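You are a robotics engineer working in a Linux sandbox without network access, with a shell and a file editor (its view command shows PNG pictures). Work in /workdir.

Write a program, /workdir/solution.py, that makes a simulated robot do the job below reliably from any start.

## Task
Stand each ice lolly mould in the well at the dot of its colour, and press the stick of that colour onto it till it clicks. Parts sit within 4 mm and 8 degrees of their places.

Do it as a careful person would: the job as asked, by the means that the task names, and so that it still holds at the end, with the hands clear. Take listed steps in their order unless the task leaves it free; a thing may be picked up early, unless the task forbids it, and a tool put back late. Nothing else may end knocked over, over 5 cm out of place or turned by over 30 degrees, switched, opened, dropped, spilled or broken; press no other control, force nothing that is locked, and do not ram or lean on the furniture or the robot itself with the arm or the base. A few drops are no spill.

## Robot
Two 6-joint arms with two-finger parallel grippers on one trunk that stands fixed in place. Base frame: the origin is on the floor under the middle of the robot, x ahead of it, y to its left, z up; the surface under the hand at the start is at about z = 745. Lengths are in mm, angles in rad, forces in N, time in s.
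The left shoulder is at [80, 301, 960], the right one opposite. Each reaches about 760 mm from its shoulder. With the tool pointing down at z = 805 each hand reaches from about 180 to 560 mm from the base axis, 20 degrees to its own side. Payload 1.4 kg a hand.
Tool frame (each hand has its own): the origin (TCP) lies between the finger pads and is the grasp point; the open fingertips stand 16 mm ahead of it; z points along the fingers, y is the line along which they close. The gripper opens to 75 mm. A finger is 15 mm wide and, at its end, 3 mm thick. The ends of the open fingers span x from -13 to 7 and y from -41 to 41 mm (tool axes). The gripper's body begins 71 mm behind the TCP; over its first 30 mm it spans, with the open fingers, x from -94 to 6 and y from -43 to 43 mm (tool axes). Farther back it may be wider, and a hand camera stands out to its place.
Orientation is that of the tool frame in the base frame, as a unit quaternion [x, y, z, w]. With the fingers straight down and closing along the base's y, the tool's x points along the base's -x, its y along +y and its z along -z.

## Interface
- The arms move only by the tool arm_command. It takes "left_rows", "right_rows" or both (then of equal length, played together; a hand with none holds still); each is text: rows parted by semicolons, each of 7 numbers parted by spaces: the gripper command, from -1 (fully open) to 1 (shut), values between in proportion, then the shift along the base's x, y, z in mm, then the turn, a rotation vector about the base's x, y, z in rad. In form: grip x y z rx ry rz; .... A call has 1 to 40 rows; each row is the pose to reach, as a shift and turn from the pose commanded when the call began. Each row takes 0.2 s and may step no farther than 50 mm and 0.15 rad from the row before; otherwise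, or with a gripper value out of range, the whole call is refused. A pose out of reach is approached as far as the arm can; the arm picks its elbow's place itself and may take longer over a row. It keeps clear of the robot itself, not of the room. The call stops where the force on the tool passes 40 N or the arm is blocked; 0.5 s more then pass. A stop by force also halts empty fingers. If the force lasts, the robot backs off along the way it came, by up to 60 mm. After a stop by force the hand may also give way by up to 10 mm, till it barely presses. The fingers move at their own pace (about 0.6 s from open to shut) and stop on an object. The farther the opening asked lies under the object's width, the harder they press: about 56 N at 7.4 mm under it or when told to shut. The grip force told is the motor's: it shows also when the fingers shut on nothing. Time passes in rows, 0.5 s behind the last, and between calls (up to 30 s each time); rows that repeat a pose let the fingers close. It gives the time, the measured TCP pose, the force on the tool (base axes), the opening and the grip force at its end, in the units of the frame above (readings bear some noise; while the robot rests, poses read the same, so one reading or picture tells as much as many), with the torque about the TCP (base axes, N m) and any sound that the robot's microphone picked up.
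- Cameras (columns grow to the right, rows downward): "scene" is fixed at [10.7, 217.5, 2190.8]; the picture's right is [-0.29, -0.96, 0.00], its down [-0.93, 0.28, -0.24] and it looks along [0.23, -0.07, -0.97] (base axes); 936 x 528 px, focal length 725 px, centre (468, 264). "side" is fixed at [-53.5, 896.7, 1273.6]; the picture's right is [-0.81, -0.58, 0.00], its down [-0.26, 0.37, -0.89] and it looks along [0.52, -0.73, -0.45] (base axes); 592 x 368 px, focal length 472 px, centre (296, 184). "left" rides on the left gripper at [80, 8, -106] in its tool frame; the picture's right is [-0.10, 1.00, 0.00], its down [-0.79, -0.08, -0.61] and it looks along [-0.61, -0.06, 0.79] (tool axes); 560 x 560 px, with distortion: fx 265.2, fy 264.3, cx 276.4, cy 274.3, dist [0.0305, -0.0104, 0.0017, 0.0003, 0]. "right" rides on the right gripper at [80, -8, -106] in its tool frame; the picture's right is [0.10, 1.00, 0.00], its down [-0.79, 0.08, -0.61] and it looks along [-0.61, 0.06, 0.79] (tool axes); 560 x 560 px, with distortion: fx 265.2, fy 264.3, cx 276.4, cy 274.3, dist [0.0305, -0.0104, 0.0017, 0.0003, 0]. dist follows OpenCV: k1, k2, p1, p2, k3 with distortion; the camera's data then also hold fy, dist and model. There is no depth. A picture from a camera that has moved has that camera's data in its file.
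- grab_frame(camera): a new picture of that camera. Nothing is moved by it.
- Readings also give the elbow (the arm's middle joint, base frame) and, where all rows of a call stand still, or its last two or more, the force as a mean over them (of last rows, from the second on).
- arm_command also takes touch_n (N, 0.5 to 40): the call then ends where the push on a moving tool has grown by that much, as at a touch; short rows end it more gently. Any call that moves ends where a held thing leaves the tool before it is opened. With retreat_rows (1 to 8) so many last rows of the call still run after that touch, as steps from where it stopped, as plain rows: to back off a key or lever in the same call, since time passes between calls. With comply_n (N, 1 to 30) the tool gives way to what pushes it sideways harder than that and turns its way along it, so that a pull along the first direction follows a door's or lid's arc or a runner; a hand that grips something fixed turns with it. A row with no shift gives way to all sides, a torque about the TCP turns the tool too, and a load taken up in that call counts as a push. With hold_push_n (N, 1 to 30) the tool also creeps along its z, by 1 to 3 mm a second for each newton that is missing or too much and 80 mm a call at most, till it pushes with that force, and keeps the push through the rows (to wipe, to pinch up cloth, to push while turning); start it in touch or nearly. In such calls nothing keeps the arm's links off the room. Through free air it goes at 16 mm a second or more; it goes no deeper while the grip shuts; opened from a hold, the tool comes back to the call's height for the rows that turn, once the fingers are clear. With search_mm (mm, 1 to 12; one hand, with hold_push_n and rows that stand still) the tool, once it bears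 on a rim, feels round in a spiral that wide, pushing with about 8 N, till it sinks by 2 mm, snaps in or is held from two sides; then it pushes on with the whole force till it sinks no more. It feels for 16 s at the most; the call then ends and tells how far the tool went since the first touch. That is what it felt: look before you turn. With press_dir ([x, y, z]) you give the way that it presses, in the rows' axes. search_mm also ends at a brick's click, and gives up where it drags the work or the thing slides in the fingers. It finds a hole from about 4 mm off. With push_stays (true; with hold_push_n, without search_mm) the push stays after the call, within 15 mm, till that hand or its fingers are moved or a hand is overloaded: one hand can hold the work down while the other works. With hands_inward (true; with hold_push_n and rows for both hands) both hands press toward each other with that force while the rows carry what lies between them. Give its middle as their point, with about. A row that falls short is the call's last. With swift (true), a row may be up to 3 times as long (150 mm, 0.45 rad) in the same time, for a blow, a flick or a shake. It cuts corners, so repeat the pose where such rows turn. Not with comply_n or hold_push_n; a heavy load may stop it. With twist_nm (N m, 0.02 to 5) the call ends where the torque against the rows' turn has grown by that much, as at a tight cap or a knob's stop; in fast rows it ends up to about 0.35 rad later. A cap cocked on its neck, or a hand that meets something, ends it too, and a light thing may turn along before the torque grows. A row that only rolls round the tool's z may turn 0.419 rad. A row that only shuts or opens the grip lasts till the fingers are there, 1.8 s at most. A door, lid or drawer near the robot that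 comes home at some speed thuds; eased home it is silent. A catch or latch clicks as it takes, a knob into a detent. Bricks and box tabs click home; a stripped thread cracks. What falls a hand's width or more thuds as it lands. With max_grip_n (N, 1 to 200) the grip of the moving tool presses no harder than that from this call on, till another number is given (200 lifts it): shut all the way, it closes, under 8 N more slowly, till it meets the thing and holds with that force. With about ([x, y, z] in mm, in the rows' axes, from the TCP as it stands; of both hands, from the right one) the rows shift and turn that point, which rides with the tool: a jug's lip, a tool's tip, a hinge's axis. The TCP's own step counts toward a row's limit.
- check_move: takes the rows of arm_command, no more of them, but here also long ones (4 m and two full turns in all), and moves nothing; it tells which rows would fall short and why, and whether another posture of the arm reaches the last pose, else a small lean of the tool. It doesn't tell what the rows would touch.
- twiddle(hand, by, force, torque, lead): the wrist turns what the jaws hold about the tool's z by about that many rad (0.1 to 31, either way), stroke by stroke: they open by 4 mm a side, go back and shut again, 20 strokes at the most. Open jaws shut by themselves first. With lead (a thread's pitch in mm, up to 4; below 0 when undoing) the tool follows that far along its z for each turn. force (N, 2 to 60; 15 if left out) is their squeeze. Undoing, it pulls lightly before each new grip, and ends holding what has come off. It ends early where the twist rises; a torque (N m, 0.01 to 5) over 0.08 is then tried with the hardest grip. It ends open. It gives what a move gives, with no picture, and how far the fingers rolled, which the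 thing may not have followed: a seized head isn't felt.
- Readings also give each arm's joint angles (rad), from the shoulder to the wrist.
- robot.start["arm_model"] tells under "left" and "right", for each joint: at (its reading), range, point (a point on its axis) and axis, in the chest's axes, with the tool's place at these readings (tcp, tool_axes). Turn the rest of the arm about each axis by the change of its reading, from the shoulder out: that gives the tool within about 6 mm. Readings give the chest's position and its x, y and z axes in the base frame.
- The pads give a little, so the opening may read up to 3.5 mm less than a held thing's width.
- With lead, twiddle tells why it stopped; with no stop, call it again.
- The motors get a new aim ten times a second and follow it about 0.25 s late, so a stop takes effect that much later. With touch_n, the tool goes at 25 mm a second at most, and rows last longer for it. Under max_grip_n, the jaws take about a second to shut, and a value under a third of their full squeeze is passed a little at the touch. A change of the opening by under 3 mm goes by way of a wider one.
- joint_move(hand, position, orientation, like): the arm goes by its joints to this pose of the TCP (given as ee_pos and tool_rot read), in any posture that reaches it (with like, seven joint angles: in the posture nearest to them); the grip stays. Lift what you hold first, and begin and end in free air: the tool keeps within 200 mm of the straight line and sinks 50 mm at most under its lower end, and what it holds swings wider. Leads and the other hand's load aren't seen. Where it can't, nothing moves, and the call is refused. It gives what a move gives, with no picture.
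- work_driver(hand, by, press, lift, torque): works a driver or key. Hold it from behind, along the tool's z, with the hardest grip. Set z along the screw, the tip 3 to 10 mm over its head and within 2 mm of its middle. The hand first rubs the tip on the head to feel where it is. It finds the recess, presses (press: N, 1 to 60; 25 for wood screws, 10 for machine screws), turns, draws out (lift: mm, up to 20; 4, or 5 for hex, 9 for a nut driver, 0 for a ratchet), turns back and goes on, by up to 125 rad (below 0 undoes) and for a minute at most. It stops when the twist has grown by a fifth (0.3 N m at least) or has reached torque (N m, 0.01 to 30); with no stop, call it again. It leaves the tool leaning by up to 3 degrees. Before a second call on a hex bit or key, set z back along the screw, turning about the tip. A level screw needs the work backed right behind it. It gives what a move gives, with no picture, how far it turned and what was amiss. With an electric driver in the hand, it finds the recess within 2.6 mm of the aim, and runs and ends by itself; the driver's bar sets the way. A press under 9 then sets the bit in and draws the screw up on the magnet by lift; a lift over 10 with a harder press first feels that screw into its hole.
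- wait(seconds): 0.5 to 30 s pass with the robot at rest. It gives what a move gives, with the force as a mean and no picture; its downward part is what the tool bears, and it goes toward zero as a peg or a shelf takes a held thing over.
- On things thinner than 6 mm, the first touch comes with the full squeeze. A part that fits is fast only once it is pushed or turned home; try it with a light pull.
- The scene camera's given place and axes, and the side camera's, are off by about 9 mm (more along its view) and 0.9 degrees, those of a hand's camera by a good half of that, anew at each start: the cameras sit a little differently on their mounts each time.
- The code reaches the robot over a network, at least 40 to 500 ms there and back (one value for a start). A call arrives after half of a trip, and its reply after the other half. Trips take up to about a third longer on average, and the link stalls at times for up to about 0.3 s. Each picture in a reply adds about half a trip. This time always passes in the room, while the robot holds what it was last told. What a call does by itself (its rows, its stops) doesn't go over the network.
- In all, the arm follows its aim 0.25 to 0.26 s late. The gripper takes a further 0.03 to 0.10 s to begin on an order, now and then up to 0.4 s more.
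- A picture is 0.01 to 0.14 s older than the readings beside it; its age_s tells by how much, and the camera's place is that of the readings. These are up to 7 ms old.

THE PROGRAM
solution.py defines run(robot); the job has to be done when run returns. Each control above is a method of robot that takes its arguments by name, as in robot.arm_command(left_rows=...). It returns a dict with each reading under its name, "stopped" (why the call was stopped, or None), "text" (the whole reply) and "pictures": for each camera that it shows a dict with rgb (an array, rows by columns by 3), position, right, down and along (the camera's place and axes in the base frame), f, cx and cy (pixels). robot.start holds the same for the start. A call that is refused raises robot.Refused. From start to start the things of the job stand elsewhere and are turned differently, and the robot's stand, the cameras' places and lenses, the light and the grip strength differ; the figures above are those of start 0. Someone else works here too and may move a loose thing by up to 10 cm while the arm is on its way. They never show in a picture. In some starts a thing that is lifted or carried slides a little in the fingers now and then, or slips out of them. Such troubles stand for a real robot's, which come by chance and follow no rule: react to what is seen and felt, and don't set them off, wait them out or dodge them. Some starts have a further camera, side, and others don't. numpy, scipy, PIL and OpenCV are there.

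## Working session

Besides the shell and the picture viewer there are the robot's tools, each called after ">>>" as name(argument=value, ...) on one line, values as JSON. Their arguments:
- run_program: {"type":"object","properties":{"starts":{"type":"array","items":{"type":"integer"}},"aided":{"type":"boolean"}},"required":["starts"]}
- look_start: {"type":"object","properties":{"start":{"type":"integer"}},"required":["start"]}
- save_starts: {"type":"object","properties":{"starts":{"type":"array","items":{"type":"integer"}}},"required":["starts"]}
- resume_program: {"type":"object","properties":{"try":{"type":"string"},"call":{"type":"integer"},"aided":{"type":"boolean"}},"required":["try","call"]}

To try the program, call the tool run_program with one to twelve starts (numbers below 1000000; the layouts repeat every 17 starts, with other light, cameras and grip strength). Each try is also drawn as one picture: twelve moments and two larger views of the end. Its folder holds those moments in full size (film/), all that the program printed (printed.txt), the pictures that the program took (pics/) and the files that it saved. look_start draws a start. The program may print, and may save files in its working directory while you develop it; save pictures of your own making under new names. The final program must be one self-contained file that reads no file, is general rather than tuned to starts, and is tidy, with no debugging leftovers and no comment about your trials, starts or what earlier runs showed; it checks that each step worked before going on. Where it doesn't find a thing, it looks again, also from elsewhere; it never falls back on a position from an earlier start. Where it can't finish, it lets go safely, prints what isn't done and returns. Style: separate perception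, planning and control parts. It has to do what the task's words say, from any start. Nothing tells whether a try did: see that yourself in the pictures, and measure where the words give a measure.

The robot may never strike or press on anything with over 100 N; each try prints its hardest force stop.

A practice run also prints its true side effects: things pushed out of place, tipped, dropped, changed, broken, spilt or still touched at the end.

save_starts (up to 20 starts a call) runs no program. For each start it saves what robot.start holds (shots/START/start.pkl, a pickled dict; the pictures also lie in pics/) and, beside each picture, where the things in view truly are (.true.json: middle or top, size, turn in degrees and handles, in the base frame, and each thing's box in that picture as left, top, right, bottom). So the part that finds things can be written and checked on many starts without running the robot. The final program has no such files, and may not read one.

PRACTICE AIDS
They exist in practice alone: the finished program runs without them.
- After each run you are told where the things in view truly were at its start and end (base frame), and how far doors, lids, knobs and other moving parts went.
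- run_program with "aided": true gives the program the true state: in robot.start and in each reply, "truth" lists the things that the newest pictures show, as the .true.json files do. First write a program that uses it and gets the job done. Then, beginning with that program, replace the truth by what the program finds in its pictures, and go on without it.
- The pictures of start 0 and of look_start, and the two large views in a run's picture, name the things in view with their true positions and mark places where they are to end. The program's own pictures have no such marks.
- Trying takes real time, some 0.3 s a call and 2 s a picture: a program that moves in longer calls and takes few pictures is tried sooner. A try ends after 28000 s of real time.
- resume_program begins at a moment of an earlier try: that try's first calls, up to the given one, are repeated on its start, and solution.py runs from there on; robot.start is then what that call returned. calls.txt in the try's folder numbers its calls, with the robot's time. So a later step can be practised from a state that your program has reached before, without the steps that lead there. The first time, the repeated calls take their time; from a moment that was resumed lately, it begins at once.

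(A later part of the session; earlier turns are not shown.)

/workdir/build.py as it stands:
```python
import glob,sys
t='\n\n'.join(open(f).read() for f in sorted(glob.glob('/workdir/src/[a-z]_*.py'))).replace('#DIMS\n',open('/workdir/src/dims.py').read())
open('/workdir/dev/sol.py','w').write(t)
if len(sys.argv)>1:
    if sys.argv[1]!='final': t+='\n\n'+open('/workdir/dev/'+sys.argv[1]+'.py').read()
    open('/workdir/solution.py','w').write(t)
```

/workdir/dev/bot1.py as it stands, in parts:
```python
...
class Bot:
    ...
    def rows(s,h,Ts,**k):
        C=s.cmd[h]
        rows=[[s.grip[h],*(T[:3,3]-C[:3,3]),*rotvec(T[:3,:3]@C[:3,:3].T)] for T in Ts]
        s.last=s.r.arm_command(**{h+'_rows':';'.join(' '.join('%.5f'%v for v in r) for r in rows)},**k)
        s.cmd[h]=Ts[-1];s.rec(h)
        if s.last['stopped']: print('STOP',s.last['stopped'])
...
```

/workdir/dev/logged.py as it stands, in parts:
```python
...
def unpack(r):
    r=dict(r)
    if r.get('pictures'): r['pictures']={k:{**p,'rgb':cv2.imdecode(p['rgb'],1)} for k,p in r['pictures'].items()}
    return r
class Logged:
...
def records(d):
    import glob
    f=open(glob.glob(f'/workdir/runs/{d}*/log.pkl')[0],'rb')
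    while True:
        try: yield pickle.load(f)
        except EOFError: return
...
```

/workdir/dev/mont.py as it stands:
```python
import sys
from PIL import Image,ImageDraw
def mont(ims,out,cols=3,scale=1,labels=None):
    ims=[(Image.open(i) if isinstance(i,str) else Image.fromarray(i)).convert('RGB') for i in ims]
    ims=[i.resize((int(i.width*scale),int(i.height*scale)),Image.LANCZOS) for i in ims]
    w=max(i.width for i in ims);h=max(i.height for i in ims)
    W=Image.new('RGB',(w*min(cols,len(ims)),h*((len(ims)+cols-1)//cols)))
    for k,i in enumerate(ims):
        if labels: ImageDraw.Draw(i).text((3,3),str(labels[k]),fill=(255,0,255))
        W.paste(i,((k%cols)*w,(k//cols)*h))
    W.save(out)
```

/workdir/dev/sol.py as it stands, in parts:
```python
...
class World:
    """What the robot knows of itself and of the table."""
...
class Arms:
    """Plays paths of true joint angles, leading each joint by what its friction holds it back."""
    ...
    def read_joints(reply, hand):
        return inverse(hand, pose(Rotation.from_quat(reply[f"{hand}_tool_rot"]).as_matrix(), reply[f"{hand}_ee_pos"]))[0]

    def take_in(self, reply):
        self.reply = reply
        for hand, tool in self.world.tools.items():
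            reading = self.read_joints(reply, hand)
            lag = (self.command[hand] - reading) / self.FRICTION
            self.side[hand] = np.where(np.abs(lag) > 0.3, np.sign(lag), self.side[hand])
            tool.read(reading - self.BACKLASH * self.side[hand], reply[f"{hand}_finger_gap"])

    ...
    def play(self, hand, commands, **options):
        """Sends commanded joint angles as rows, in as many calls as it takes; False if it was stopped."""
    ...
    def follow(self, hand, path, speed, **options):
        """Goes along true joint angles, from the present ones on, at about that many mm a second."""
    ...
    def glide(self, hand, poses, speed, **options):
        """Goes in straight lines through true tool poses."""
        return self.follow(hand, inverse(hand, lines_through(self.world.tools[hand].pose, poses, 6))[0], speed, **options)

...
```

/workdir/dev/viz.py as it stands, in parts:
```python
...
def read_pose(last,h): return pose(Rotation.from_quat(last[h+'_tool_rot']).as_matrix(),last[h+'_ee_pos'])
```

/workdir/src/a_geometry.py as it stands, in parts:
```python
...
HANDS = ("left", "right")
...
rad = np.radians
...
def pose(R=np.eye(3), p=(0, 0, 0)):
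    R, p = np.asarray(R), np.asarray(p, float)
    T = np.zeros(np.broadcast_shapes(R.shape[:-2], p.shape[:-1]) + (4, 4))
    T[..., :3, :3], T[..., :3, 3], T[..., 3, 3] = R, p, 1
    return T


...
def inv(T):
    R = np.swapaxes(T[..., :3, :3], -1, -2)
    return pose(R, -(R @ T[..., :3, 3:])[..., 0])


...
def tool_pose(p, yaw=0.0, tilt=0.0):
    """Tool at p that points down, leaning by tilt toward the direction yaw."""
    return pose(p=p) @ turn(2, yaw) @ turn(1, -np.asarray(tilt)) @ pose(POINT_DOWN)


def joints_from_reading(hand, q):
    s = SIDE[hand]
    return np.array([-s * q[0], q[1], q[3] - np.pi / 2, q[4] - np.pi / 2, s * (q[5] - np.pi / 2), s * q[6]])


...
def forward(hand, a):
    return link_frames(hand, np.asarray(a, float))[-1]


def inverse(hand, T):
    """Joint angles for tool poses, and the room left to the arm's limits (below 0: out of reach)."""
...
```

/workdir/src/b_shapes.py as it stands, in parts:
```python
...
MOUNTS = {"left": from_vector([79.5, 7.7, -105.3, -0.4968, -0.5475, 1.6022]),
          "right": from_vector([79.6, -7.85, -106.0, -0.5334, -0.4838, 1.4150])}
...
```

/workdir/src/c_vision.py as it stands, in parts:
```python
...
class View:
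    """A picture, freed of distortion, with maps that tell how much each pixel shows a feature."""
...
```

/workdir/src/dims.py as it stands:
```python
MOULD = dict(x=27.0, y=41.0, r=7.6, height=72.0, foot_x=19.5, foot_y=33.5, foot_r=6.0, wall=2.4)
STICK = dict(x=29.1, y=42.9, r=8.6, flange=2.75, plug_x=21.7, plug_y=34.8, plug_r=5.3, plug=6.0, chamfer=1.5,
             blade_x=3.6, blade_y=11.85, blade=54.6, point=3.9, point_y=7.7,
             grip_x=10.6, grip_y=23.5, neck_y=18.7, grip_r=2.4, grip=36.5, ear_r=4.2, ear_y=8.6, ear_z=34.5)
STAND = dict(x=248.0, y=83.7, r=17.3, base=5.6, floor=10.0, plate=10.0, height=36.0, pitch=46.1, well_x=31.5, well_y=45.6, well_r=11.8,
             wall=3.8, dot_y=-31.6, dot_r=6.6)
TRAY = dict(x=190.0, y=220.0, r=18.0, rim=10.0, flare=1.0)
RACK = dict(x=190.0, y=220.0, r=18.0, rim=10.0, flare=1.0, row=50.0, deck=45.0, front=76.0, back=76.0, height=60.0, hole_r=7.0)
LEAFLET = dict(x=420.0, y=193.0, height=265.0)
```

>>> run_program(starts=[1,6,7,15], aided=true)

```text
start 1: the program ran to its end; ended at 57 s after 34 calls; force stops 0; side effects: none; picture: runs/007_start1/film.png
truly, at the start (base frame, mm): white lolly stand middle [513.0, 223.0, 763.0], turned -50.0 degrees; red lolly mould middle [537.0, 520.0, 785.0], turned 178.0 degrees; orange lolly mould middle [432.0, 657.0, 781.0], turned 13.0 degrees; yellow lolly mould middle [577.0, 429.0, 785.0], turned 79.0 degrees; green lolly mould middle [435.0, 431.0, 785.0], turned -136.0 degrees; blue lolly mould middle [364.0, 524.0, 781.0], turned -33.0 degrees; red lolly stick middle [420.0, -50.0, 764.0], turned 1.0 degrees; orange lolly stick middle [588.0, -83.0, 766.0], turned -61.0 degrees; yellow lolly stick middle [587.0, -149.0, 762.0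], turned 176.0 degrees; green lolly stick middle [420.0, 36.0, 766.0], turned 124.0 degrees; blue lolly stick middle [561.0, 0.0, 802.0], turned -90.0 degrees; teal tray middle [516.0, 468.0, 751.0], turned -89.0 degrees; grey tray middle [511.0, -25.0, 775.0], turned -90.0 degrees
truly, at the end (base frame, mm): white lolly stand middle [513.0, 223.0, 763.0], turned -50.0 degrees; red lolly mould middle [537.0, 520.0, 785.0], turned 178.0 degrees; orange lolly mould middle [432.0, 657.0, 781.0], turned 13.0 degrees; yellow lolly mould middle [577.0, 429.0, 785.0], turned 79.0 degrees; green lolly mould middle [435.0, 431.0, 785.0], turned -136.0 degrees; blue lolly mould middle [364.0, 524.0, 781.0], turned -33.0 degrees; red lolly stick middle [420.0, -50.0, 764.0], turned 1.0 degrees; orange lolly stick middle [588.0, -83.0, 766.0], turned -61.0 degrees; yellow lolly stick middle [587.0, -149.0, 762.0], turned 176.0 degrees; green lolly stick middle [420.0, 36.0, 766.0], turned 124.0 degrees; blue lolly stick middle [561.0, 0.0, 802.0], turned -90.0 degrees; teal tray middle [516.0, 468.0, 751.0], turned -89.0 degrees
left [1.2 0.7 1.  1.9]
left [1.  0.7 2.  1.7]
right [0.9 0.7 1.6 2. ]
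right [2.  0.8 2.4 1. ]

start 6: the program ran to its end; ended at 56 s after 34 calls; force stops 0; side effects: none; picture: runs/007_start6/film.png
truly, at the start (base frame, mm): white lolly stand middle [506.0, 244.0, 763.0], turned -44.0 degrees; red lolly mould middle [553.0, 552.0, 785.0], turned -76.0 degrees; orange lolly mould middle [472.0, 694.0, 781.0], turned -151.0 degrees; yellow lolly mould middle [540.0, 412.0, 785.0], turned 21.0 degrees; green lolly mould middle [441.0, 427.0, 785.0], turned -45.0 degrees; blue lolly mould middle [461.0, 485.0, 785.0], turned -93.0 degrees; red lolly stick middle [423.0, -27.0, 766.0], turned -140.0 degrees; orange lolly stick middle [560.0, -110.0, 802.0], turned 24.0 degrees; yellow lolly stick middle [491.0, -106.0, 770.0], turned -118.0 degrees; green lolly stick middle [427.0, 52.0, 764.0], turned 40.0 degrees; blue lolly stick middle [589.0, 19.0, 766.0], turned 30.0 degrees; teal tray middle [511.0, 485.0, 751.0], turned -90.0 degrees; grey tray middle [511.0, -25.0, 775.0], turned -90.0 degrees
truly, at the end (base frame, mm): white lolly stand middle [506.0, 244.0, 763.0], turned -44.0 degrees; red lolly mould middle [553.0, 552.0, 785.0], turned -76.0 degrees; orange lolly mould middle [472.0, 694.0, 781.0], turned -151.0 degrees; yellow lolly mould middle [540.0, 412.0, 785.0], turned 21.0 degrees; green lolly mould middle [441.0, 427.0, 785.0], turned -45.0 degrees; blue lolly mould middle [461.0, 485.0, 785.0], turned -93.0 degrees; red lolly stick middle [423.0, -27.0, 766.0], turned -140.0 degrees; orange lolly stick middle [560.0, -110.0, 802.0], turned 24.0 degrees; yellow lolly stick middle [491.0, -106.0, 770.0], turned -118.0 degrees; green lolly stick middle [427.0, 52.0, 764.0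], turned 40.0 degrees; blue lolly stick middle [589.0, 19.0, 766.0], turned 30.0 degrees; teal tray middle [511.0, 485.0, 751.0], turned -90.0 degrees
left [1.6 1.4 2.4 2.2]
left [1.5 3.1 0.7 1.4]
right [2.1 2.  1.2 0.9]
right [1.6 1.9 1.4 1.2]

start 7: the program ran to its end; ended at 57 s after 32 calls; force stops 0; side effects: none; picture: runs/007_start7/film.png
truly, at the start (base frame, mm): white lolly stand middle [484.0, 257.0, 763.0], turned -35.0 degrees; red lolly mould middle [562.0, 581.0, 785.0], turned -126.0 degrees; orange lolly mould middle [487.0, 586.0, 785.0], turned -166.0 degrees; yellow lolly mould middle [561.0, 506.0, 785.0], turned -88.0 degrees; green lolly mould middle [461.0, 478.0, 785.0], turned -81.0 degrees; blue lolly mould middle [360.0, 608.0, 781.0], turned -164.0 degrees; red lolly stick middle [372.0, 86.0, 762.0], turned -85.0 degrees; orange lolly stick middle [718.0, -156.0, 762.0], turned -70.0 degrees; yellow lolly stick middle [508.0, -99.0, 758.0], turned -105.0 degrees; green lolly stick middle [426.0, 83.0, 764.0], turned -86.0 degrees; blue lolly stick middle [601.0, 105.0, 769.0], turned 107.0 degrees; teal tray middle [511.0, 535.0, 751.0], turned -90.0 degrees
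truly, at the end (base frame, mm): white lolly stand middle [484.0, 257.0, 763.0], turned -35.0 degrees; red lolly mould middle [562.0, 581.0, 785.0], turned -126.0 degrees; orange lolly mould middle [487.0, 586.0, 785.0], turned -166.0 degrees; yellow lolly mould middle [561.0, 506.0, 785.0], turned -88.0 degrees; green lolly mould middle [461.0, 478.0, 785.0], turned -81.0 degrees; blue lolly mould middle [360.0, 608.0, 781.0], turned -164.0 degrees; red lolly stick middle [372.0, 86.0, 762.0], turned -85.0 degrees; orange lolly stick middle [718.0, -156.0, 762.0], turned -70.0 degrees; yellow lolly stick middle [508.0, -99.0, 758.0], turned -105.0 degrees; green lolly stick middle [426.0, 83.0, 764.0], turned -86.0 degrees; blue lolly stick middle [601.0, 105.0, 769.0], turned 107.0 degrees; teal tray middle [511.0, 535.0, 751.0], turned -90.0 degrees
left [1.3 0.9 2.9 1. ]
left [0.8 1.6 0.9 2.9]
right [2.4 1.4 0.6 1.4]
right [0.6 0.3 0.3 0.3]

start 15: the program ran to its end; ended at 55 s after 34 calls; force stops 0; side effects: none; picture: runs/007_start15/film.png
truly, at the start (base frame, mm): white lolly stand middle [515.0, 185.0, 763.0], turned -82.0 degrees; red lolly mould middle [552.0, 508.0, 785.0], turned -145.0 degrees; orange lolly mould middle [306.0, 480.0, 781.0], turned -89.0 degrees; yellow lolly mould middle [561.0, 406.0, 785.0], turned -88.0 degrees; green lolly mould middle [477.0, 424.0, 785.0], turned -172.0 degrees; blue lolly mould middle [477.0, 592.0, 781.0], turned 69.0 degrees; red lolly stick middle [461.0, -75.0, 802.0], turned -90.0 degrees; orange lolly stick middle [786.0, -64.0, 762.0], turned 3.0 degrees; yellow lolly stick middle [434.0, -153.0, 802.0], turned 58.0 degrees; green lolly stick middle [480.0, 136.0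, 779.0], turned -30.0 degrees; blue lolly stick middle [532.0, -17.0, 766.0], turned -7.0 degrees; teal tray middle [511.0, 435.0, 751.0], turned -90.0 degrees; grey tray middle [511.0, -75.0, 775.0], turned -90.0 degrees
truly, at the end (base frame, mm): white lolly stand middle [515.0, 185.0, 763.0], turned -82.0 degrees; red lolly mould middle [552.0, 508.0, 785.0], turned -145.0 degrees; orange lolly mould middle [306.0, 480.0, 781.0], turned -89.0 degrees; yellow lolly mould middle [561.0, 406.0, 785.0], turned -88.0 degrees; green lolly mould middle [477.0, 424.0, 785.0], turned -172.0 degrees; blue lolly mould middle [477.0, 592.0, 781.0], turned 69.0 degrees; red lolly stick middle [461.0, -75.0, 802.0], turned -90.0 degrees; orange lolly stick middle [786.0, -64.0, 762.0], turned 3.0 degrees; yellow lolly stick middle [434.0, -153.0, 802.0], turned 58.0 degrees; green lolly stick middle [480.0, 136.0, 779.0], turned -30.0 degrees; blue lolly stick middle [532.0, -17.0, 766.0], turned -7.0 degrees; teal tray middle [511.0, 435.0, 751.0], turned -90.0 degrees
left [2.2 0.7 1.4 0.7]
left [1.7 1.4 2.3 2.7]
right [1.6 2.2 3.9 0.5]
right [1.5 2.3 1.8 1.1]
```

```bash
cd /workdir/dev; cat > t8.py <<'E'
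from viz import *
from logged import *
import sys
np.set_printoptions(precision=1,suppress=True,linewidth=200)
R=list(records(sys.argv[1]));last=R[0][2];cmd={h:read_pose(last,h) for h in HANDS}
for i,(n,k,r) in enumerate(R[1:24]):
    if n=='arm_command':
        h='left' if 'left_rows' in k else 'right';rows=k[h+'_rows'].split(';');v=np.array(rows[-1].split(),float)
        c0=inverse(h,cmd[h])[0];cmd[h]=pose(Rotation.from_rotvec(v[4:]).as_matrix()@cmd[h][:3,:3],cmd[h][:3,3]+v[1:4]);c=inverse(h,cmd[h])[0]
        a0=inverse(h,read_pose(last,h))[0];a=inverse(h,read_pose(r,h))[0];q=joints_from_reading(h,r[h+'_joint angles'])
        print(i,h[0],len(rows),'dcmd',np.clip(c-c0,-.099,.099)*1e3,'dread',np.clip(a-a0,-.099,.099)*1e3,'lag',(c-a)*1e3,'q-a',(q-a)*1e3);last=r
    elif k['camera'] in HANDS:
        h=k['camera'];v=View(h,unpack(r)['pictures'][h]);print('   pic',(inverse(h,v.pose@inv(MOUNTS[h]))[0]-inverse(h,read_pose(last,h))[0])*1e3)
print(last['text'])
E
python3 t8.py 007_start15
```

```text
0 l 13 dcmd [ 99.   99.  -99.   99.  -15.8  99. ] dread [ 99.   99.  -99.   99.  -12.4  99. ] lag [ 5.8  4.6 -1.9 -0.1 -3.4  5.3] q-a [ 0.   0.7  1.  -1.  -0.2 -0.9]
1 r 13 dcmd [-99.   40.2 -99.   99.   18.7 -99. ] dread [-99.   33.2 -99.   99.   13.6 -99. ] lag [ -3.2   5.7 -10.9   4.5   5.6  -6.3] q-a [ 0.6 -1.2  0.9 -0.4 -0.6 -0.1]
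4 l 13 dcmd [-99.   99.  -99.  -99.  -16.6 -99. ] dread [-99.   99.  -99.  -99.  -19.9 -99. ] lag [-4.6  3.4 -2.1 -2.7 -0.1 -5.6] q-a [-0.9 -0.7 -0.7 -0.3  1.7  1.8]
   pic [ 0.6 -0.2 -0.3 -0.4  2.4 -0.5]
6 l 8 dcmd [-99. -99.  99. -99. -99. -99.] dread [-99. -99.  99. -99. -99. -99.] lag [ -3.4 -18.9  11.5  -7.5  -6.4  -9.7] q-a [-0.7 -1.2  0.5 -1.4  1.3 -0.2]
7 l 2 dcmd [12.6 -6.4  1.   0.  14.4  0. ] dread [  3.1 -11.6   9.2  -5.9   6.5  -3.6] lag [  6.1 -13.7   3.3  -1.6   1.5  -6.1] q-a [-0.8 -0.6  0.4  0.5  0.8  0.4]
8 l 2 dcmd [  2.1  30.5 -19.9  13.5 -12.8   0. ] dread [ 2.1  2.2 -1.8  5.  -2.7  0.4] lag [  6.1  14.6 -14.8   6.9  -8.6  -6.6] q-a [ 1.1  1.2 -1.9  1.6 -0.5 -0. ]
9 l 2 dcmd [-0.   4.6 -6.4  0.9 -2.2  0. ] dread [ 1.   6.5 -6.4  1.  -4.3 -0.9] lag [  5.1  12.8 -14.9   6.9  -6.6  -5.7] q-a [ 0.1  1.8 -0.5  0.6  0.7  0.8]
   pic [ 2.  -0.6  1.1 -0.1  0.8 -1.6]
11 l 13 dcmd [-99.  -99.   99.   71.4  99.   99. ] dread [-99.  -99.   99.   76.1  99.   99. ] lag [ -5.  -14.5  10.1   2.2   6.5   5.6] q-a [-0.2 -0.1 -1.   1.5  0.4  2.4]
12 l 2 dcmd [ -1.   -2.1   0.  -13.5 -14.4 -16. ] dread [-4.4 -5.5  3.4 -6.5 -1.4 -3.5] lag [ -1.7 -11.1   6.7  -4.8  -6.5  -6.9] q-a [-0.9  1.4 -2.4  1.  -0.2  0.9]
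13 l 2 dcmd [ 13.6  26.1 -18.9  12.    0.    0. ] dread [ 7.6  6.2 -1.3  3.2 -7.3 -5.1] lag [  4.3   8.8 -10.9   4.1   0.8  -1.8] q-a [-1.5  0.2  0.9 -1.1  2.1  1. ]
14 l 2 dcmd [  1.1 -21.6  -2.5 -12.   12.8  14.4] dread [ -0.6  -1.  -12.4   2.    9.    7.9] lag [  6.  -11.8  -1.1  -9.9   4.6   4.7] q-a [-0.9  0.1  0.2  0.9  1.1  0.1]
   pic [ 1.4 -2.8  2.   0.4  2.3 -1.6]
16 l 12 dcmd [-99.   99.  -99.  -99.  -94.7 -99. ] dread [-99.   99.  -99.  -99.  -82.8 -99. ] lag [-6.2  6.5 -1.6 -7.6 -7.3 -6.4] q-a [ 0.5 -0.3  1.1 -0.1 -1.1  1.4]
   pic [ 1.3 -3.   5.1 -1.8 -0.2 -1.2]
18 l 21 dcmd [ 99. -99.  99.  99.  21. -99.] dread [ 99.  -99.   99.   99.   18.5 -99. ] lag [ 2.2 -8.8  4.3  8.  -4.7 -1.4] q-a [-1.6 -0.1  0.1  0.2  1.5  1. ]
19 r 15 dcmd [ 99.   99.   27.6 -99.   52.6  99. ] dread [ 99.   99.   24.3 -99.   49.6  99. ] lag [-0.6 10.9 -2.9 -7.7  7.6 13.4] q-a [-1.  -1.   2.3 -1.4  0.8 -0.8]
   pic [ 1.2 -2.1  1.1 -1.   2.6 -2.6]
21 r 10 dcmd [ 99.   79.1 -18.8 -99.   99.   99. ] dread [ 99.   74.8 -10.2 -99.   99.   99. ] lag [  6.6  15.2 -11.5  -8.7   9.1   3.5] q-a [ 0.3  0.2 -0.5  0.3 -0.2 -1.4]
22 r 2 dcmd [  1.3   2.7  -1.   -1.2   1.1 -16. ] dread [ 1.9  9.6 -3.3 -3.1 -0.6 -7.9] lag [ 6.   8.4 -9.3 -6.9 10.8 -4.6] q-a [-0.6  0.5 -0.2 -0.6  0.4  1.5]
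time_s: 37.2
left_ee_pos: [165.8, 539.9, 999.8]
left_tool_rot: [-0.537, 0.844, 0.005, -0.004]
left_ft_force: [-0.5, 1.0, 0.4]
left_torque: [0.03, 0.0, 0.02]
left_finger_gap: 75.0
left_grip_force: 0.1
left_joint angles: [-1.145, 0.133, 0.0, 1.606, 1.405, 1.585, -0.012]
left_elbow: [83.5, 351.4, 1222.3]
right_ee_pos: [470.6, -199.2, 927.7]
right_tool_rot: [-0.412, 0.885, 0.056, 0.207]
right_ft_force: [-0.9, -0.6, -0.6]
right_torque: [0.0, -0.02, -0.01]
right_finger_gap: 75.1
right_grip_force: 0.1
right_joint angles: [0.223, 0.37, 0.0, 1.604, 0.778, 1.377, -0.611]
right_elbow: [174.3, -272.6, 1207.1]
right joints allow a turn about the tool's z of: [2.793, -1.396]
chest position: [0.3, 0.2, 960.0]
chest axes: [[1.0, 0.0, 0.0], [0.0, 1.0, 0.0], [0.0, 0.0, 1.0]]
```

```bash
cd /workdir; cat > dev/w_fric.py <<'E'
import sys
sys.path.insert(0,'/workdir/dev')
from logged import Logged
def run(robot):
    np.set_printoptions(precision=1,suppress=True,linewidth=200,floatmode='fixed',sign=' ')
    robot=Logged(robot);w=World();arms=Arms(robot,w);h='left';out=open('out.txt','w')
    def rd(): return (joints_from_reading(h,arms.reply[h+'_joint angles'])+arms.read_joints(arms.reply,h))/2
    def show(t,ref=None):
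        print('%-8s'%t,' '.join('%6.1f'%v for v in (rd()-(arms.command[h] if ref is None else ref))*1e3),'| F',arms.reply[h+'_ft_force'],file=out)
    A=inverse(h,tool_pose((480,220,900),0,rad(20)))[0]
    arms.follow(h,[A],200);show('move')
    for t in (1,3): arms.take_in(robot.wait(seconds=t));show('wait')
    for i in range(3): arms.play(h,np.array([arms.command[h]]*2));show('hold')
    way=np.array([1,1,-1,1,1,1])
    for k in list(range(0,30,3))+list(range(30,-20,-3)):
        arms.play(h,np.array([A+way*k/1e3]));show('c=%d'%k,A)
    rng=np.random.default_rng(0);F=arms.FRICTION
    for name,amps,rep in(('d2',(1.5,1.25,1,.8,.6,.4),2),('d1',(2.4,2.1,1.8,1.5,1.2,.9,.6),1),('d3',(1.2,1,.85,.7),2)):
        for i in range(6):
            B=A+rng.normal(size=6)*.012
            arms.play(h,np.array([B+way*F*a*(-1)**k for k,a in enumerate(amps) for _ in range(rep)]+[B]));show(name)
    for sp in (10,25,60):
        for i in range(4):
            T=tool_pose((480,220,900-25*(i%2==0)),0,rad(20));arms.glide(h,[T],sp);show('gl%d'%sp,inverse(h,T)[0])
E
python3 build.py w_fric
```

```text
(no output)
```

>>> run_program(starts=[16], aided=true)

```text
start 16: the program ran to its end; ended at 130 s after 63 calls; force stops 0; side effects: none; picture: runs/008_start16/film.png
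truly, at the start (base frame, mm): white lolly stand middle [518.0, 236.0, 763.0], turned -90.0 degrees; red lolly mould middle [561.0, 514.0, 785.0], turned -86.0 degrees; orange lolly mould middle [514.0, 652.0, 781.0], turned 141.0 degrees; yellow lolly mould middle [544.0, 452.0, 785.0], turned 113.0 degrees; green lolly mould middle [373.0, 291.0, 781.0], turned -71.0 degrees; blue lolly mould middle [339.0, 491.0, 781.0], turned 13.0 degrees; red lolly stick middle [435.0, -36.0, 764.0], turned -46.0 degrees; orange lolly stick middle [592.0, -77.0, 764.0], turned 133.0 degrees; yellow lolly stick middle [421.0, -116.0, 767.0], turned -92.0 degrees; green lolly stick middle [503.0, 169.0, 800.0], turned 158.0 degrees; blue lolly stick middle [604.0, 31.0, 764.0], turned -154.0 degrees; teal tray middle [511.0, 485.0, 751.0], turned -90.0 degrees
truly, at the end (base frame, mm): white lolly stand middle [518.0, 236.0, 763.0], turned -90.0 degrees; red lolly mould middle [561.0, 514.0, 785.0], turned -86.0 degrees; orange lolly mould middle [514.0, 652.0, 781.0], turned 141.0 degrees; yellow lolly mould middle [544.0, 452.0, 785.0], turned 113.0 degrees; green lolly mould middle [373.0, 291.0, 781.0], turned -71.0 degrees; blue lolly mould middle [339.0, 491.0, 781.0], turned 13.0 degrees; red lolly stick middle [435.0, -36.0, 764.0], turned -46.0 degrees; orange lolly stick middle [592.0, -77.0, 764.0], turned 133.0 degrees; yellow lolly stick middle [421.0, -116.0, 767.0], turned -92.0 degrees; green lolly stick middle [503.0, 169.0, 800.0], turned 158.0 degrees; blue lolly stick middle [604.0, 31.0, 764.0], turned -154.0 degrees; ice lolly leaflet middle [744.0, 230.0, 878.0], turned -90.0 degrees; grey tray middle [514.0, -31.0, 775.0], turned -93.0 degrees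; teal tray middle [511.0, 485.0, 751.0], turned -90.0 degrees
```

```bash
cd /workdir; cat runs/008_start16/out.txt
```

```text
move        2.9   -9.0   11.1    9.5   -6.8   -0.6 | F [-1.7, -0.1, -0.9]
wait        1.8   -8.8   10.6    9.8   -6.8   -0.5 | F [-0.7, 0.2, -0.3]
wait        1.4   -9.2   11.2    8.7   -6.4   -0.2 | F [-0.5, 0.2, -0.1]
hold        1.3   -9.0    9.7    9.1   -6.4   -0.1 | F [-2.1, 0.5, 0.3]
hold        1.3   -8.8    9.4    9.1   -6.6   -1.1 | F [-1.9, -0.3, -0.1]
hold        1.0   -8.8    9.0    9.5   -6.5   -0.9 | F [-1.4, 0.2, 0.0]
c=0        -4.1    3.5    0.6   -2.1    1.7    6.2 | F [1.2, 0.6, -0.5]
c=3        -0.1    3.9    3.3   -3.3    0.0    5.4 | F [0.8, -0.2, 0.1]
c=6         0.4    4.6    0.7    2.9    4.3    6.8 | F [-1.6, -0.4, -0.8]
c=9         1.4    4.6    0.5    3.1    4.1    6.3 | F [-1.2, -0.7, 0.9]
c=12        3.3    5.8   -3.7    7.0    8.4   11.0 | F [-2.2, -0.4, 0.8]
c=15        7.1    5.4   -3.8    6.4   11.7   11.4 | F [-0.9, -0.4, -0.3]
c=18       12.5    9.8  -12.1   14.8   10.7   12.9 | F [-1.8, 0.3, -0.4]
c=21       13.3    9.5  -11.0   14.0   16.3   16.0 | F [-0.6, 0.1, -0.7]
c=24       17.0   10.6  -12.0   16.5   15.8   17.9 | F [-1.6, 1.3, -0.2]
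c=27       21.8   16.0  -16.4   19.7   18.9   22.5 | F [0.8, -0.6, 0.2]
c=30       24.4   17.8  -17.3   20.3   21.9   24.7 | F [-1.1, 1.0, 0.2]
c=27       24.2   17.8  -17.3   20.1   22.0   26.5 | F [-0.9, -0.6, -0.1]
c=24       21.1   16.1  -16.4   20.0   22.1   26.6 | F [0.2, 0.0, -0.1]
c=21       20.7   16.2  -16.5   19.0   21.0   22.5 | F [0.0, -0.2, 0.0]
c=18       19.7   16.0  -15.3   18.7   20.0   22.2 | F [-0.1, 1.7, -0.5]
c=15       19.6   16.1  -15.4   18.8   20.0   22.3 | F [0.6, 0.9, 0.0]
c=12       15.0   15.9   -9.8    8.8   18.1   18.3 | F [1.3, -0.5, 0.6]
c=9        12.2   16.1   -9.8   10.0   13.7   14.9 | F [0.4, -0.4, 0.0]
c=6         8.0   13.3   -6.2    5.4   14.5   13.9 | F [1.2, 0.8, 0.2]
c=3         5.0   14.0   -6.8    5.1   13.5   11.5 | F [1.2, -0.2, 0.9]
c=0         2.8   14.3   -7.3    6.3   12.2    8.2 | F [0.8, 0.5, 0.3]
c=-3        0.5   14.0   -6.6    6.4    6.7    6.4 | F [1.1, -0.3, 0.7]
c=-6       -3.8   11.7   -5.8    3.3    0.5    2.7 | F [3.3, -0.1, 0.8]
c=-9       -5.2   11.3   -5.4    4.1   -1.9   -2.3 | F [0.3, 0.6, 0.9]
c=-12      -6.8   -0.3    8.5   -9.6   -3.2   -3.2 | F [1.8, -0.4, 0.9]
c=-15     -12.5   -1.4   10.4  -11.3   -2.8   -5.8 | F [1.6, -0.5, -0.2]
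c=-18     -13.0   -3.4   13.4  -15.9  -11.6  -11.1 | F [-0.4, 0.6, 0.4]
d2         -1.5    3.9   -1.5    3.9    1.8    0.5 | F [1.0, -0.2, -0.4]
d2         -2.0    4.0   -1.0    0.1    3.7    2.5 | F [-1.3, 0.5, 0.5]
d2          0.6    6.5   -1.3   -0.7    3.5    2.5 | F [0.6, 0.0, -0.7]
d2          1.6    4.1    3.1   -4.2   -1.7   -5.2 | F [1.0, 0.6, 0.0]
d2         -0.8    4.7    2.3   -1.6   -1.6   -1.4 | F [0.8, 0.2, 0.4]
d2         -2.1    4.5    4.0   -1.6    3.0    3.8 | F [-1.8, 0.3, -0.3]
d1         -2.6    5.4   -5.7    5.6    1.0   -0.3 | F [-0.1, -0.3, 0.3]
d1         -0.9    1.3   -2.2    1.4    1.9   -1.3 | F [0.6, 0.4, 0.9]
d1         -4.1    2.9   -3.0    2.7    2.5   -0.5 | F [-1.1, -0.1, 0.1]
d1         -0.2    8.1    0.2    0.1    2.1   -0.4 | F [-0.7, -0.7, 0.6]
d1         -2.9    6.7   -1.2    1.0    2.3    2.1 | F [1.5, -1.0, -0.8]
d1         -3.5   -6.9    5.6   -0.1    3.4    2.8 | F [-1.1, -0.4, -1.2]
d3          1.3    7.8   -2.6   -3.7   -1.0   -0.9 | F [0.0, -0.5, -0.3]
d3         -0.7    0.9   -0.3   -1.5    0.2    0.4 | F [0.3, -0.7, -0.1]
d3          0.4    7.2   -1.7   -0.4    1.4   -2.9 | F [0.3, 0.0, -0.9]
d3         -3.2    1.4    2.0   -3.7    2.8    0.1 | F [-1.6, 0.0, 0.1]
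d3         -3.2   10.2   -0.4    3.9   -1.0   -0.6 | F [0.3, -0.4, -0.7]
d3         -2.5    5.8    4.1   -3.9    3.4    2.5 | F [0.0, -1.0, -0.2]
gl10        3.1   -3.8    6.7   -3.9    1.2   -5.5 | F [0.2, -0.8, 0.5]
gl10        3.0    3.1   -3.3    0.9    3.8    1.0 | F [-0.1, -0.5, -1.0]
gl10        2.9    0.3    5.6    1.1    1.5    6.0 | F [0.2, 0.0, 0.2]
gl10        4.0    1.3   -7.1    6.3   -3.5   -2.9 | F [-0.1, -0.4, -1.3]
gl25       -2.2   -0.1    3.3    0.8    0.2    4.5 | F [0.0, 0.8, 0.5]
gl25       -4.2    3.6   -3.4    4.0    4.7    1.7 | F [-1.2, 0.8, -1.1]
gl25        0.3    3.4   -3.1    2.7    1.3   -1.6 | F [-0.2, -1.1, 0.7]
gl25        0.9    2.5   -4.0    4.3    0.0    5.0 | F [-0.1, 0.5, 0.3]
gl60        0.8    1.7    0.4   -0.1    0.7   -0.7 | F [-0.5, 0.0, 0.9]
gl60        1.2    1.8    0.9   -1.9   -0.6   -2.4 | F [-0.6, 0.1, -1.2]
gl60        1.1    9.6   -9.5    8.8   -1.8    3.9 | F [-0.6, -0.1, 0.1]
gl60        1.0    1.5   -0.4    1.2    5.1   -1.1 | F [-0.2, 0.3, 0.1]
```

```bash
cd /workdir
cat > dev/w_fric.py <<'E'
import sys
sys.path.insert(0,'/workdir/dev')
from logged import Logged
def run(robot):
    robot=Logged(robot);w=World();arms=Arms(robot,w);h='left';out=open('out.txt','w')
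    def rd(): return (joints_from_reading(h,arms.reply[h+'_joint angles'])+arms.read_joints(arms.reply,h))/2
    def show(t):
        a=rd();c=arms.command[h]
        print('%-7s'%t,' '.join('%5.1f'%v for v in (a-c)*1e3),'|',' '.join('%5.1f'%v for v in forward(h,a)[:3,3]-forward(h,c)[:3,3]),'t %.1f'%arms.reply['time_s'],file=out)
    T=tool_pose((480,220,900),0,rad(20));A=inverse(h,T)[0]
    arms.follow(h,[A],200);show('move')
    def to(d): return inverse(h,pose(p=d)@T)[0]
    arms.play(h,np.array([A]));show('A')
    for i in range(6): arms.play(h,np.array([to((0,0,.02*(i%2==0)))]));show('tiny')
    for i in range(6): arms.play(h,np.array([to((0,0,.5*(i%2==0)))]));show('half')
    for name,n,hold,opt in(('1row',1,0,{}),('4+3',4,3,{}),('touch',2,0,dict(touch_n=15))):
        for i in range(5):
            arms.play(h,np.array([to((0,0,25))]*2))
            arms.play(h,np.array([to((0,0,25-25*(k+1)/n)) for k in range(n)]+[A]*hold),**opt);show(name)
    for i in range(5):
        arms.play(h,np.array([to((0,0,z)) for z in (25,25,25,15,8,3,0,0)]));show('loop')
    for i in range(14):
        arms.play(h,np.array([to((0,0,-1-i))]));show('down1')
E
python3 build.py w_fric
```

```text
(no output)
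```

>>> run_program(starts=[2], aided=true)

```text
start 2: the program ran to its end; ended at 72 s after 63 calls; force stops 0; side effects: none; picture: runs/009_start2/film.png
truly, at the start (base frame, mm): white lolly stand middle [500.0, -12.0, 763.0], turned -115.0 degrees; red lolly mould middle [551.0, 282.0, 785.0], turned 80.0 degrees; orange lolly mould middle [529.0, 422.0, 781.0], turned 79.0 degrees; yellow lolly mould middle [561.0, 206.0, 785.0], turned -88.0 degrees; green lolly mould middle [344.0, 154.0, 781.0], turned -27.0 degrees; blue lolly mould middle [492.0, 291.0, 785.0], turned 93.0 degrees; red lolly stick middle [326.0, -312.0, 757.0], turned 180.0 degrees; orange lolly stick middle [610.0, -542.0, 762.0], turned 96.0 degrees; yellow lolly stick middle [505.0, -345.0, 771.0], turned -138.0 degrees; green lolly stick middle [363.0, -292.0, 762.0], turned 104.0 degrees; blue lolly stick middle [561.0, -250.0, 802.0], turned -90.0 degrees; grey tray middle [511.0, -275.0, 775.0], turned -90.0 degrees; teal tray middle [511.0, 235.0, 751.0], turned -90.0 degrees
truly, at the end (base frame, mm): white lolly stand middle [500.0, -12.0, 763.0], turned -115.0 degrees; red lolly mould middle [551.0, 282.0, 785.0], turned 80.0 degrees; orange lolly mould middle [529.0, 422.0, 781.0], turned 79.0 degrees; yellow lolly mould middle [561.0, 206.0, 785.0], turned -88.0 degrees; green lolly mould middle [344.0, 154.0, 781.0], turned -27.0 degrees; blue lolly mould middle [492.0, 291.0, 785.0], turned 93.0 degrees; red lolly stick middle [326.0, -312.0, 757.0], turned 180.0 degrees; orange lolly stick middle [610.0, -542.0, 762.0], turned 96.0 degrees; yellow lolly stick middle [505.0, -345.0, 771.0], turned -138.0 degrees; green lolly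 stick middle [363.0, -292.0, 762.0], turned 104.0 degrees; blue lolly stick middle [561.0, -250.0, 802.0], turned -90.0 degrees; teal tray middle [511.0, 235.0, 751.0], turned -90.0 degrees; grey tray middle [511.0, -275.0, 775.0], turned -90.0 degrees; ice lolly leaflet middle [746.0, -36.0, 878.0], turned -92.0 degrees
```

```bash
cd /workdir; cat runs/009_start2/out.txt
```

```text
move      4.9 -12.9   6.9   7.6  -7.9 -11.9 |  -2.9   1.9   3.0 t 3.1
A         0.3   0.2  -3.4  -0.0  -0.3  -4.1 |   1.0   0.1   0.9 t 3.9
tiny     -0.1   0.3  -3.4  -0.1   0.9  -3.9 |   1.0   0.1   0.9 t 4.7
tiny     -0.1   0.3  -3.4   0.0   0.9  -3.9 |   1.0   0.1   0.9 t 5.5
tiny     -0.1   0.4  -3.6   0.2   0.8  -3.9 |   1.0   0.1   0.9 t 6.3
tiny     -0.1   0.4  -3.7   0.3   0.8  -3.9 |   1.0   0.1   0.9 t 7.0
tiny     -0.1   0.4  -3.6   0.2   0.8  -3.9 |   1.0   0.1   0.9 t 7.8
tiny     -0.1   0.2  -3.4   0.2   0.8  -3.8 |   0.9   0.1   0.9 t 8.6
half      0.1   0.7  -2.1  -1.6   0.8  -4.1 |   1.0   0.2   0.4 t 9.4
half     -0.1  -0.2  -2.7  -0.4  -0.1  -3.7 |   0.9  -0.1   0.9 t 10.2
half      0.2  -0.0  -1.9  -1.5   0.7  -4.2 |   1.0   0.2   0.6 t 11.0
half      0.8  -0.0  -1.6  -0.4   0.7  -4.3 |   0.6   0.5   0.5 t 11.8
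half      0.9   0.4   0.0  -2.4   0.7  -4.4 |   0.6   0.6  -0.1 t 12.6
half      0.9  -0.8  -1.3  -0.5   0.7  -4.4 |   0.6   0.6   0.7 t 13.3
1row      0.1  -0.2  -5.5   4.5  -0.6  -4.9 |   0.5   0.1   1.5 t 15.1
1row      0.0  -3.0  -8.4   4.6   0.2  -4.0 |   1.5  -0.1   3.5 t 16.9
1row      0.1  -4.8 -10.1   6.2   0.4  -4.1 |   1.8  -0.0   4.6 t 18.7
1row     -1.6  -4.9 -11.6   8.3   0.4  -4.4 |   1.5  -0.7   5.0 t 20.4
1row      0.3  -4.2  -7.1   5.5  -0.1  -4.2 |   1.0   0.1   3.5 t 22.2
4+3       0.3  -4.4  -8.8   7.4  -0.1  -4.2 |   1.1   0.1   4.0 t 25.2
4+3       0.0  -4.6 -10.5   8.4   0.2  -4.0 |   1.3  -0.0   4.6 t 28.2
4+3      -0.5  -4.5  -5.2   8.2   0.8  -3.5 |  -0.2   0.1   3.0 t 31.2
4+3       0.5  -5.2  -4.4   4.8  -0.1  -4.3 |   0.5   0.3   3.2 t 34.1
4+3       0.0  -5.1  -8.1   8.4   0.0  -3.9 |   0.6   0.1   4.1 t 37.1
touch    -1.3  -4.2  -7.7   8.2  -0.2  -4.5 |   0.4  -0.5   3.6 t 39.7
touch     0.4  -5.1  -7.5   5.7   0.1  -4.3 |   1.1   0.2   4.0 t 42.3
touch     3.0  -5.6  -6.3   7.0  -0.3  -4.3 |   0.7   1.3   3.8 t 44.9
touch     0.3  -5.3  -6.2   7.7  -0.1  -4.2 |   0.3   0.3   3.6 t 47.4
touch     1.3  -6.1  -4.3   6.7  -0.4  -4.6 |   0.1   0.7   3.5 t 50.0
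loop     -0.3  -6.6  -8.2   9.1   0.1  -3.6 |   0.6  -0.1   4.7 t 52.2
loop      0.8  -6.9  -7.5   6.5   0.1  -4.3 |   1.1   0.4   4.7 t 54.4
loop      0.1  -6.4  -7.1   8.7   0.0  -4.0 |   0.3   0.2   4.3 t 56.6
loop     -0.4  -6.9  -8.0   8.2   0.4  -3.6 |   0.7  -0.1   4.8 t 58.8
loop      0.3  -6.3 -13.5  11.0   0.3  -4.3 |   1.6   0.0   6.0 t 60.9
down1     0.2  -6.6  -8.3   9.1  -0.0  -4.0 |   0.6   0.1   4.7 t 61.7
down1     0.7  -8.3  -9.8   8.7  -0.8  -4.5 |   1.3   0.1   5.9 t 62.5
down1     0.8  -8.5 -10.1   8.6  -0.9  -4.6 |   1.4   0.1   6.0 t 63.3
down1     0.5  -8.9  -8.8   8.3  -0.6  -4.4 |   1.2   0.1   5.8 t 64.1
down1     0.2 -10.5  -5.1   8.3   0.1  -4.2 |   0.2   0.3   5.4 t 64.9
down1     0.2 -10.6  -6.9   9.3   0.3  -4.2 |   0.5   0.2   5.9 t 65.7
down1     0.4 -11.2  -8.1   8.0   0.4  -4.4 |   1.2   0.2   6.5 t 66.5
down1     0.4 -11.7  -8.6   8.1   0.4  -4.4 |   1.4   0.2   6.9 t 67.2
down1     0.1 -11.0  -9.6   7.9   0.7  -4.2 |   1.7   0.0   6.9 t 68.0
down1    -0.1 -12.0  -5.5   7.3   0.6  -4.0 |   0.7   0.1   6.2 t 68.8
down1    -0.0 -13.1  -7.7   9.0   0.8  -4.1 |   1.0   0.1   7.1 t 69.6
down1    -0.0 -11.9  -5.8   7.0   0.6  -4.1 |   0.9   0.1   6.2 t 70.4
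down1    -0.1 -12.3  -7.7   7.9   0.8  -4.0 |   1.3  -0.0   6.9 t 71.2
down1     0.1 -10.8  -7.5   7.6   0.6  -4.1 |   1.2   0.1   6.2 t 72.0
```

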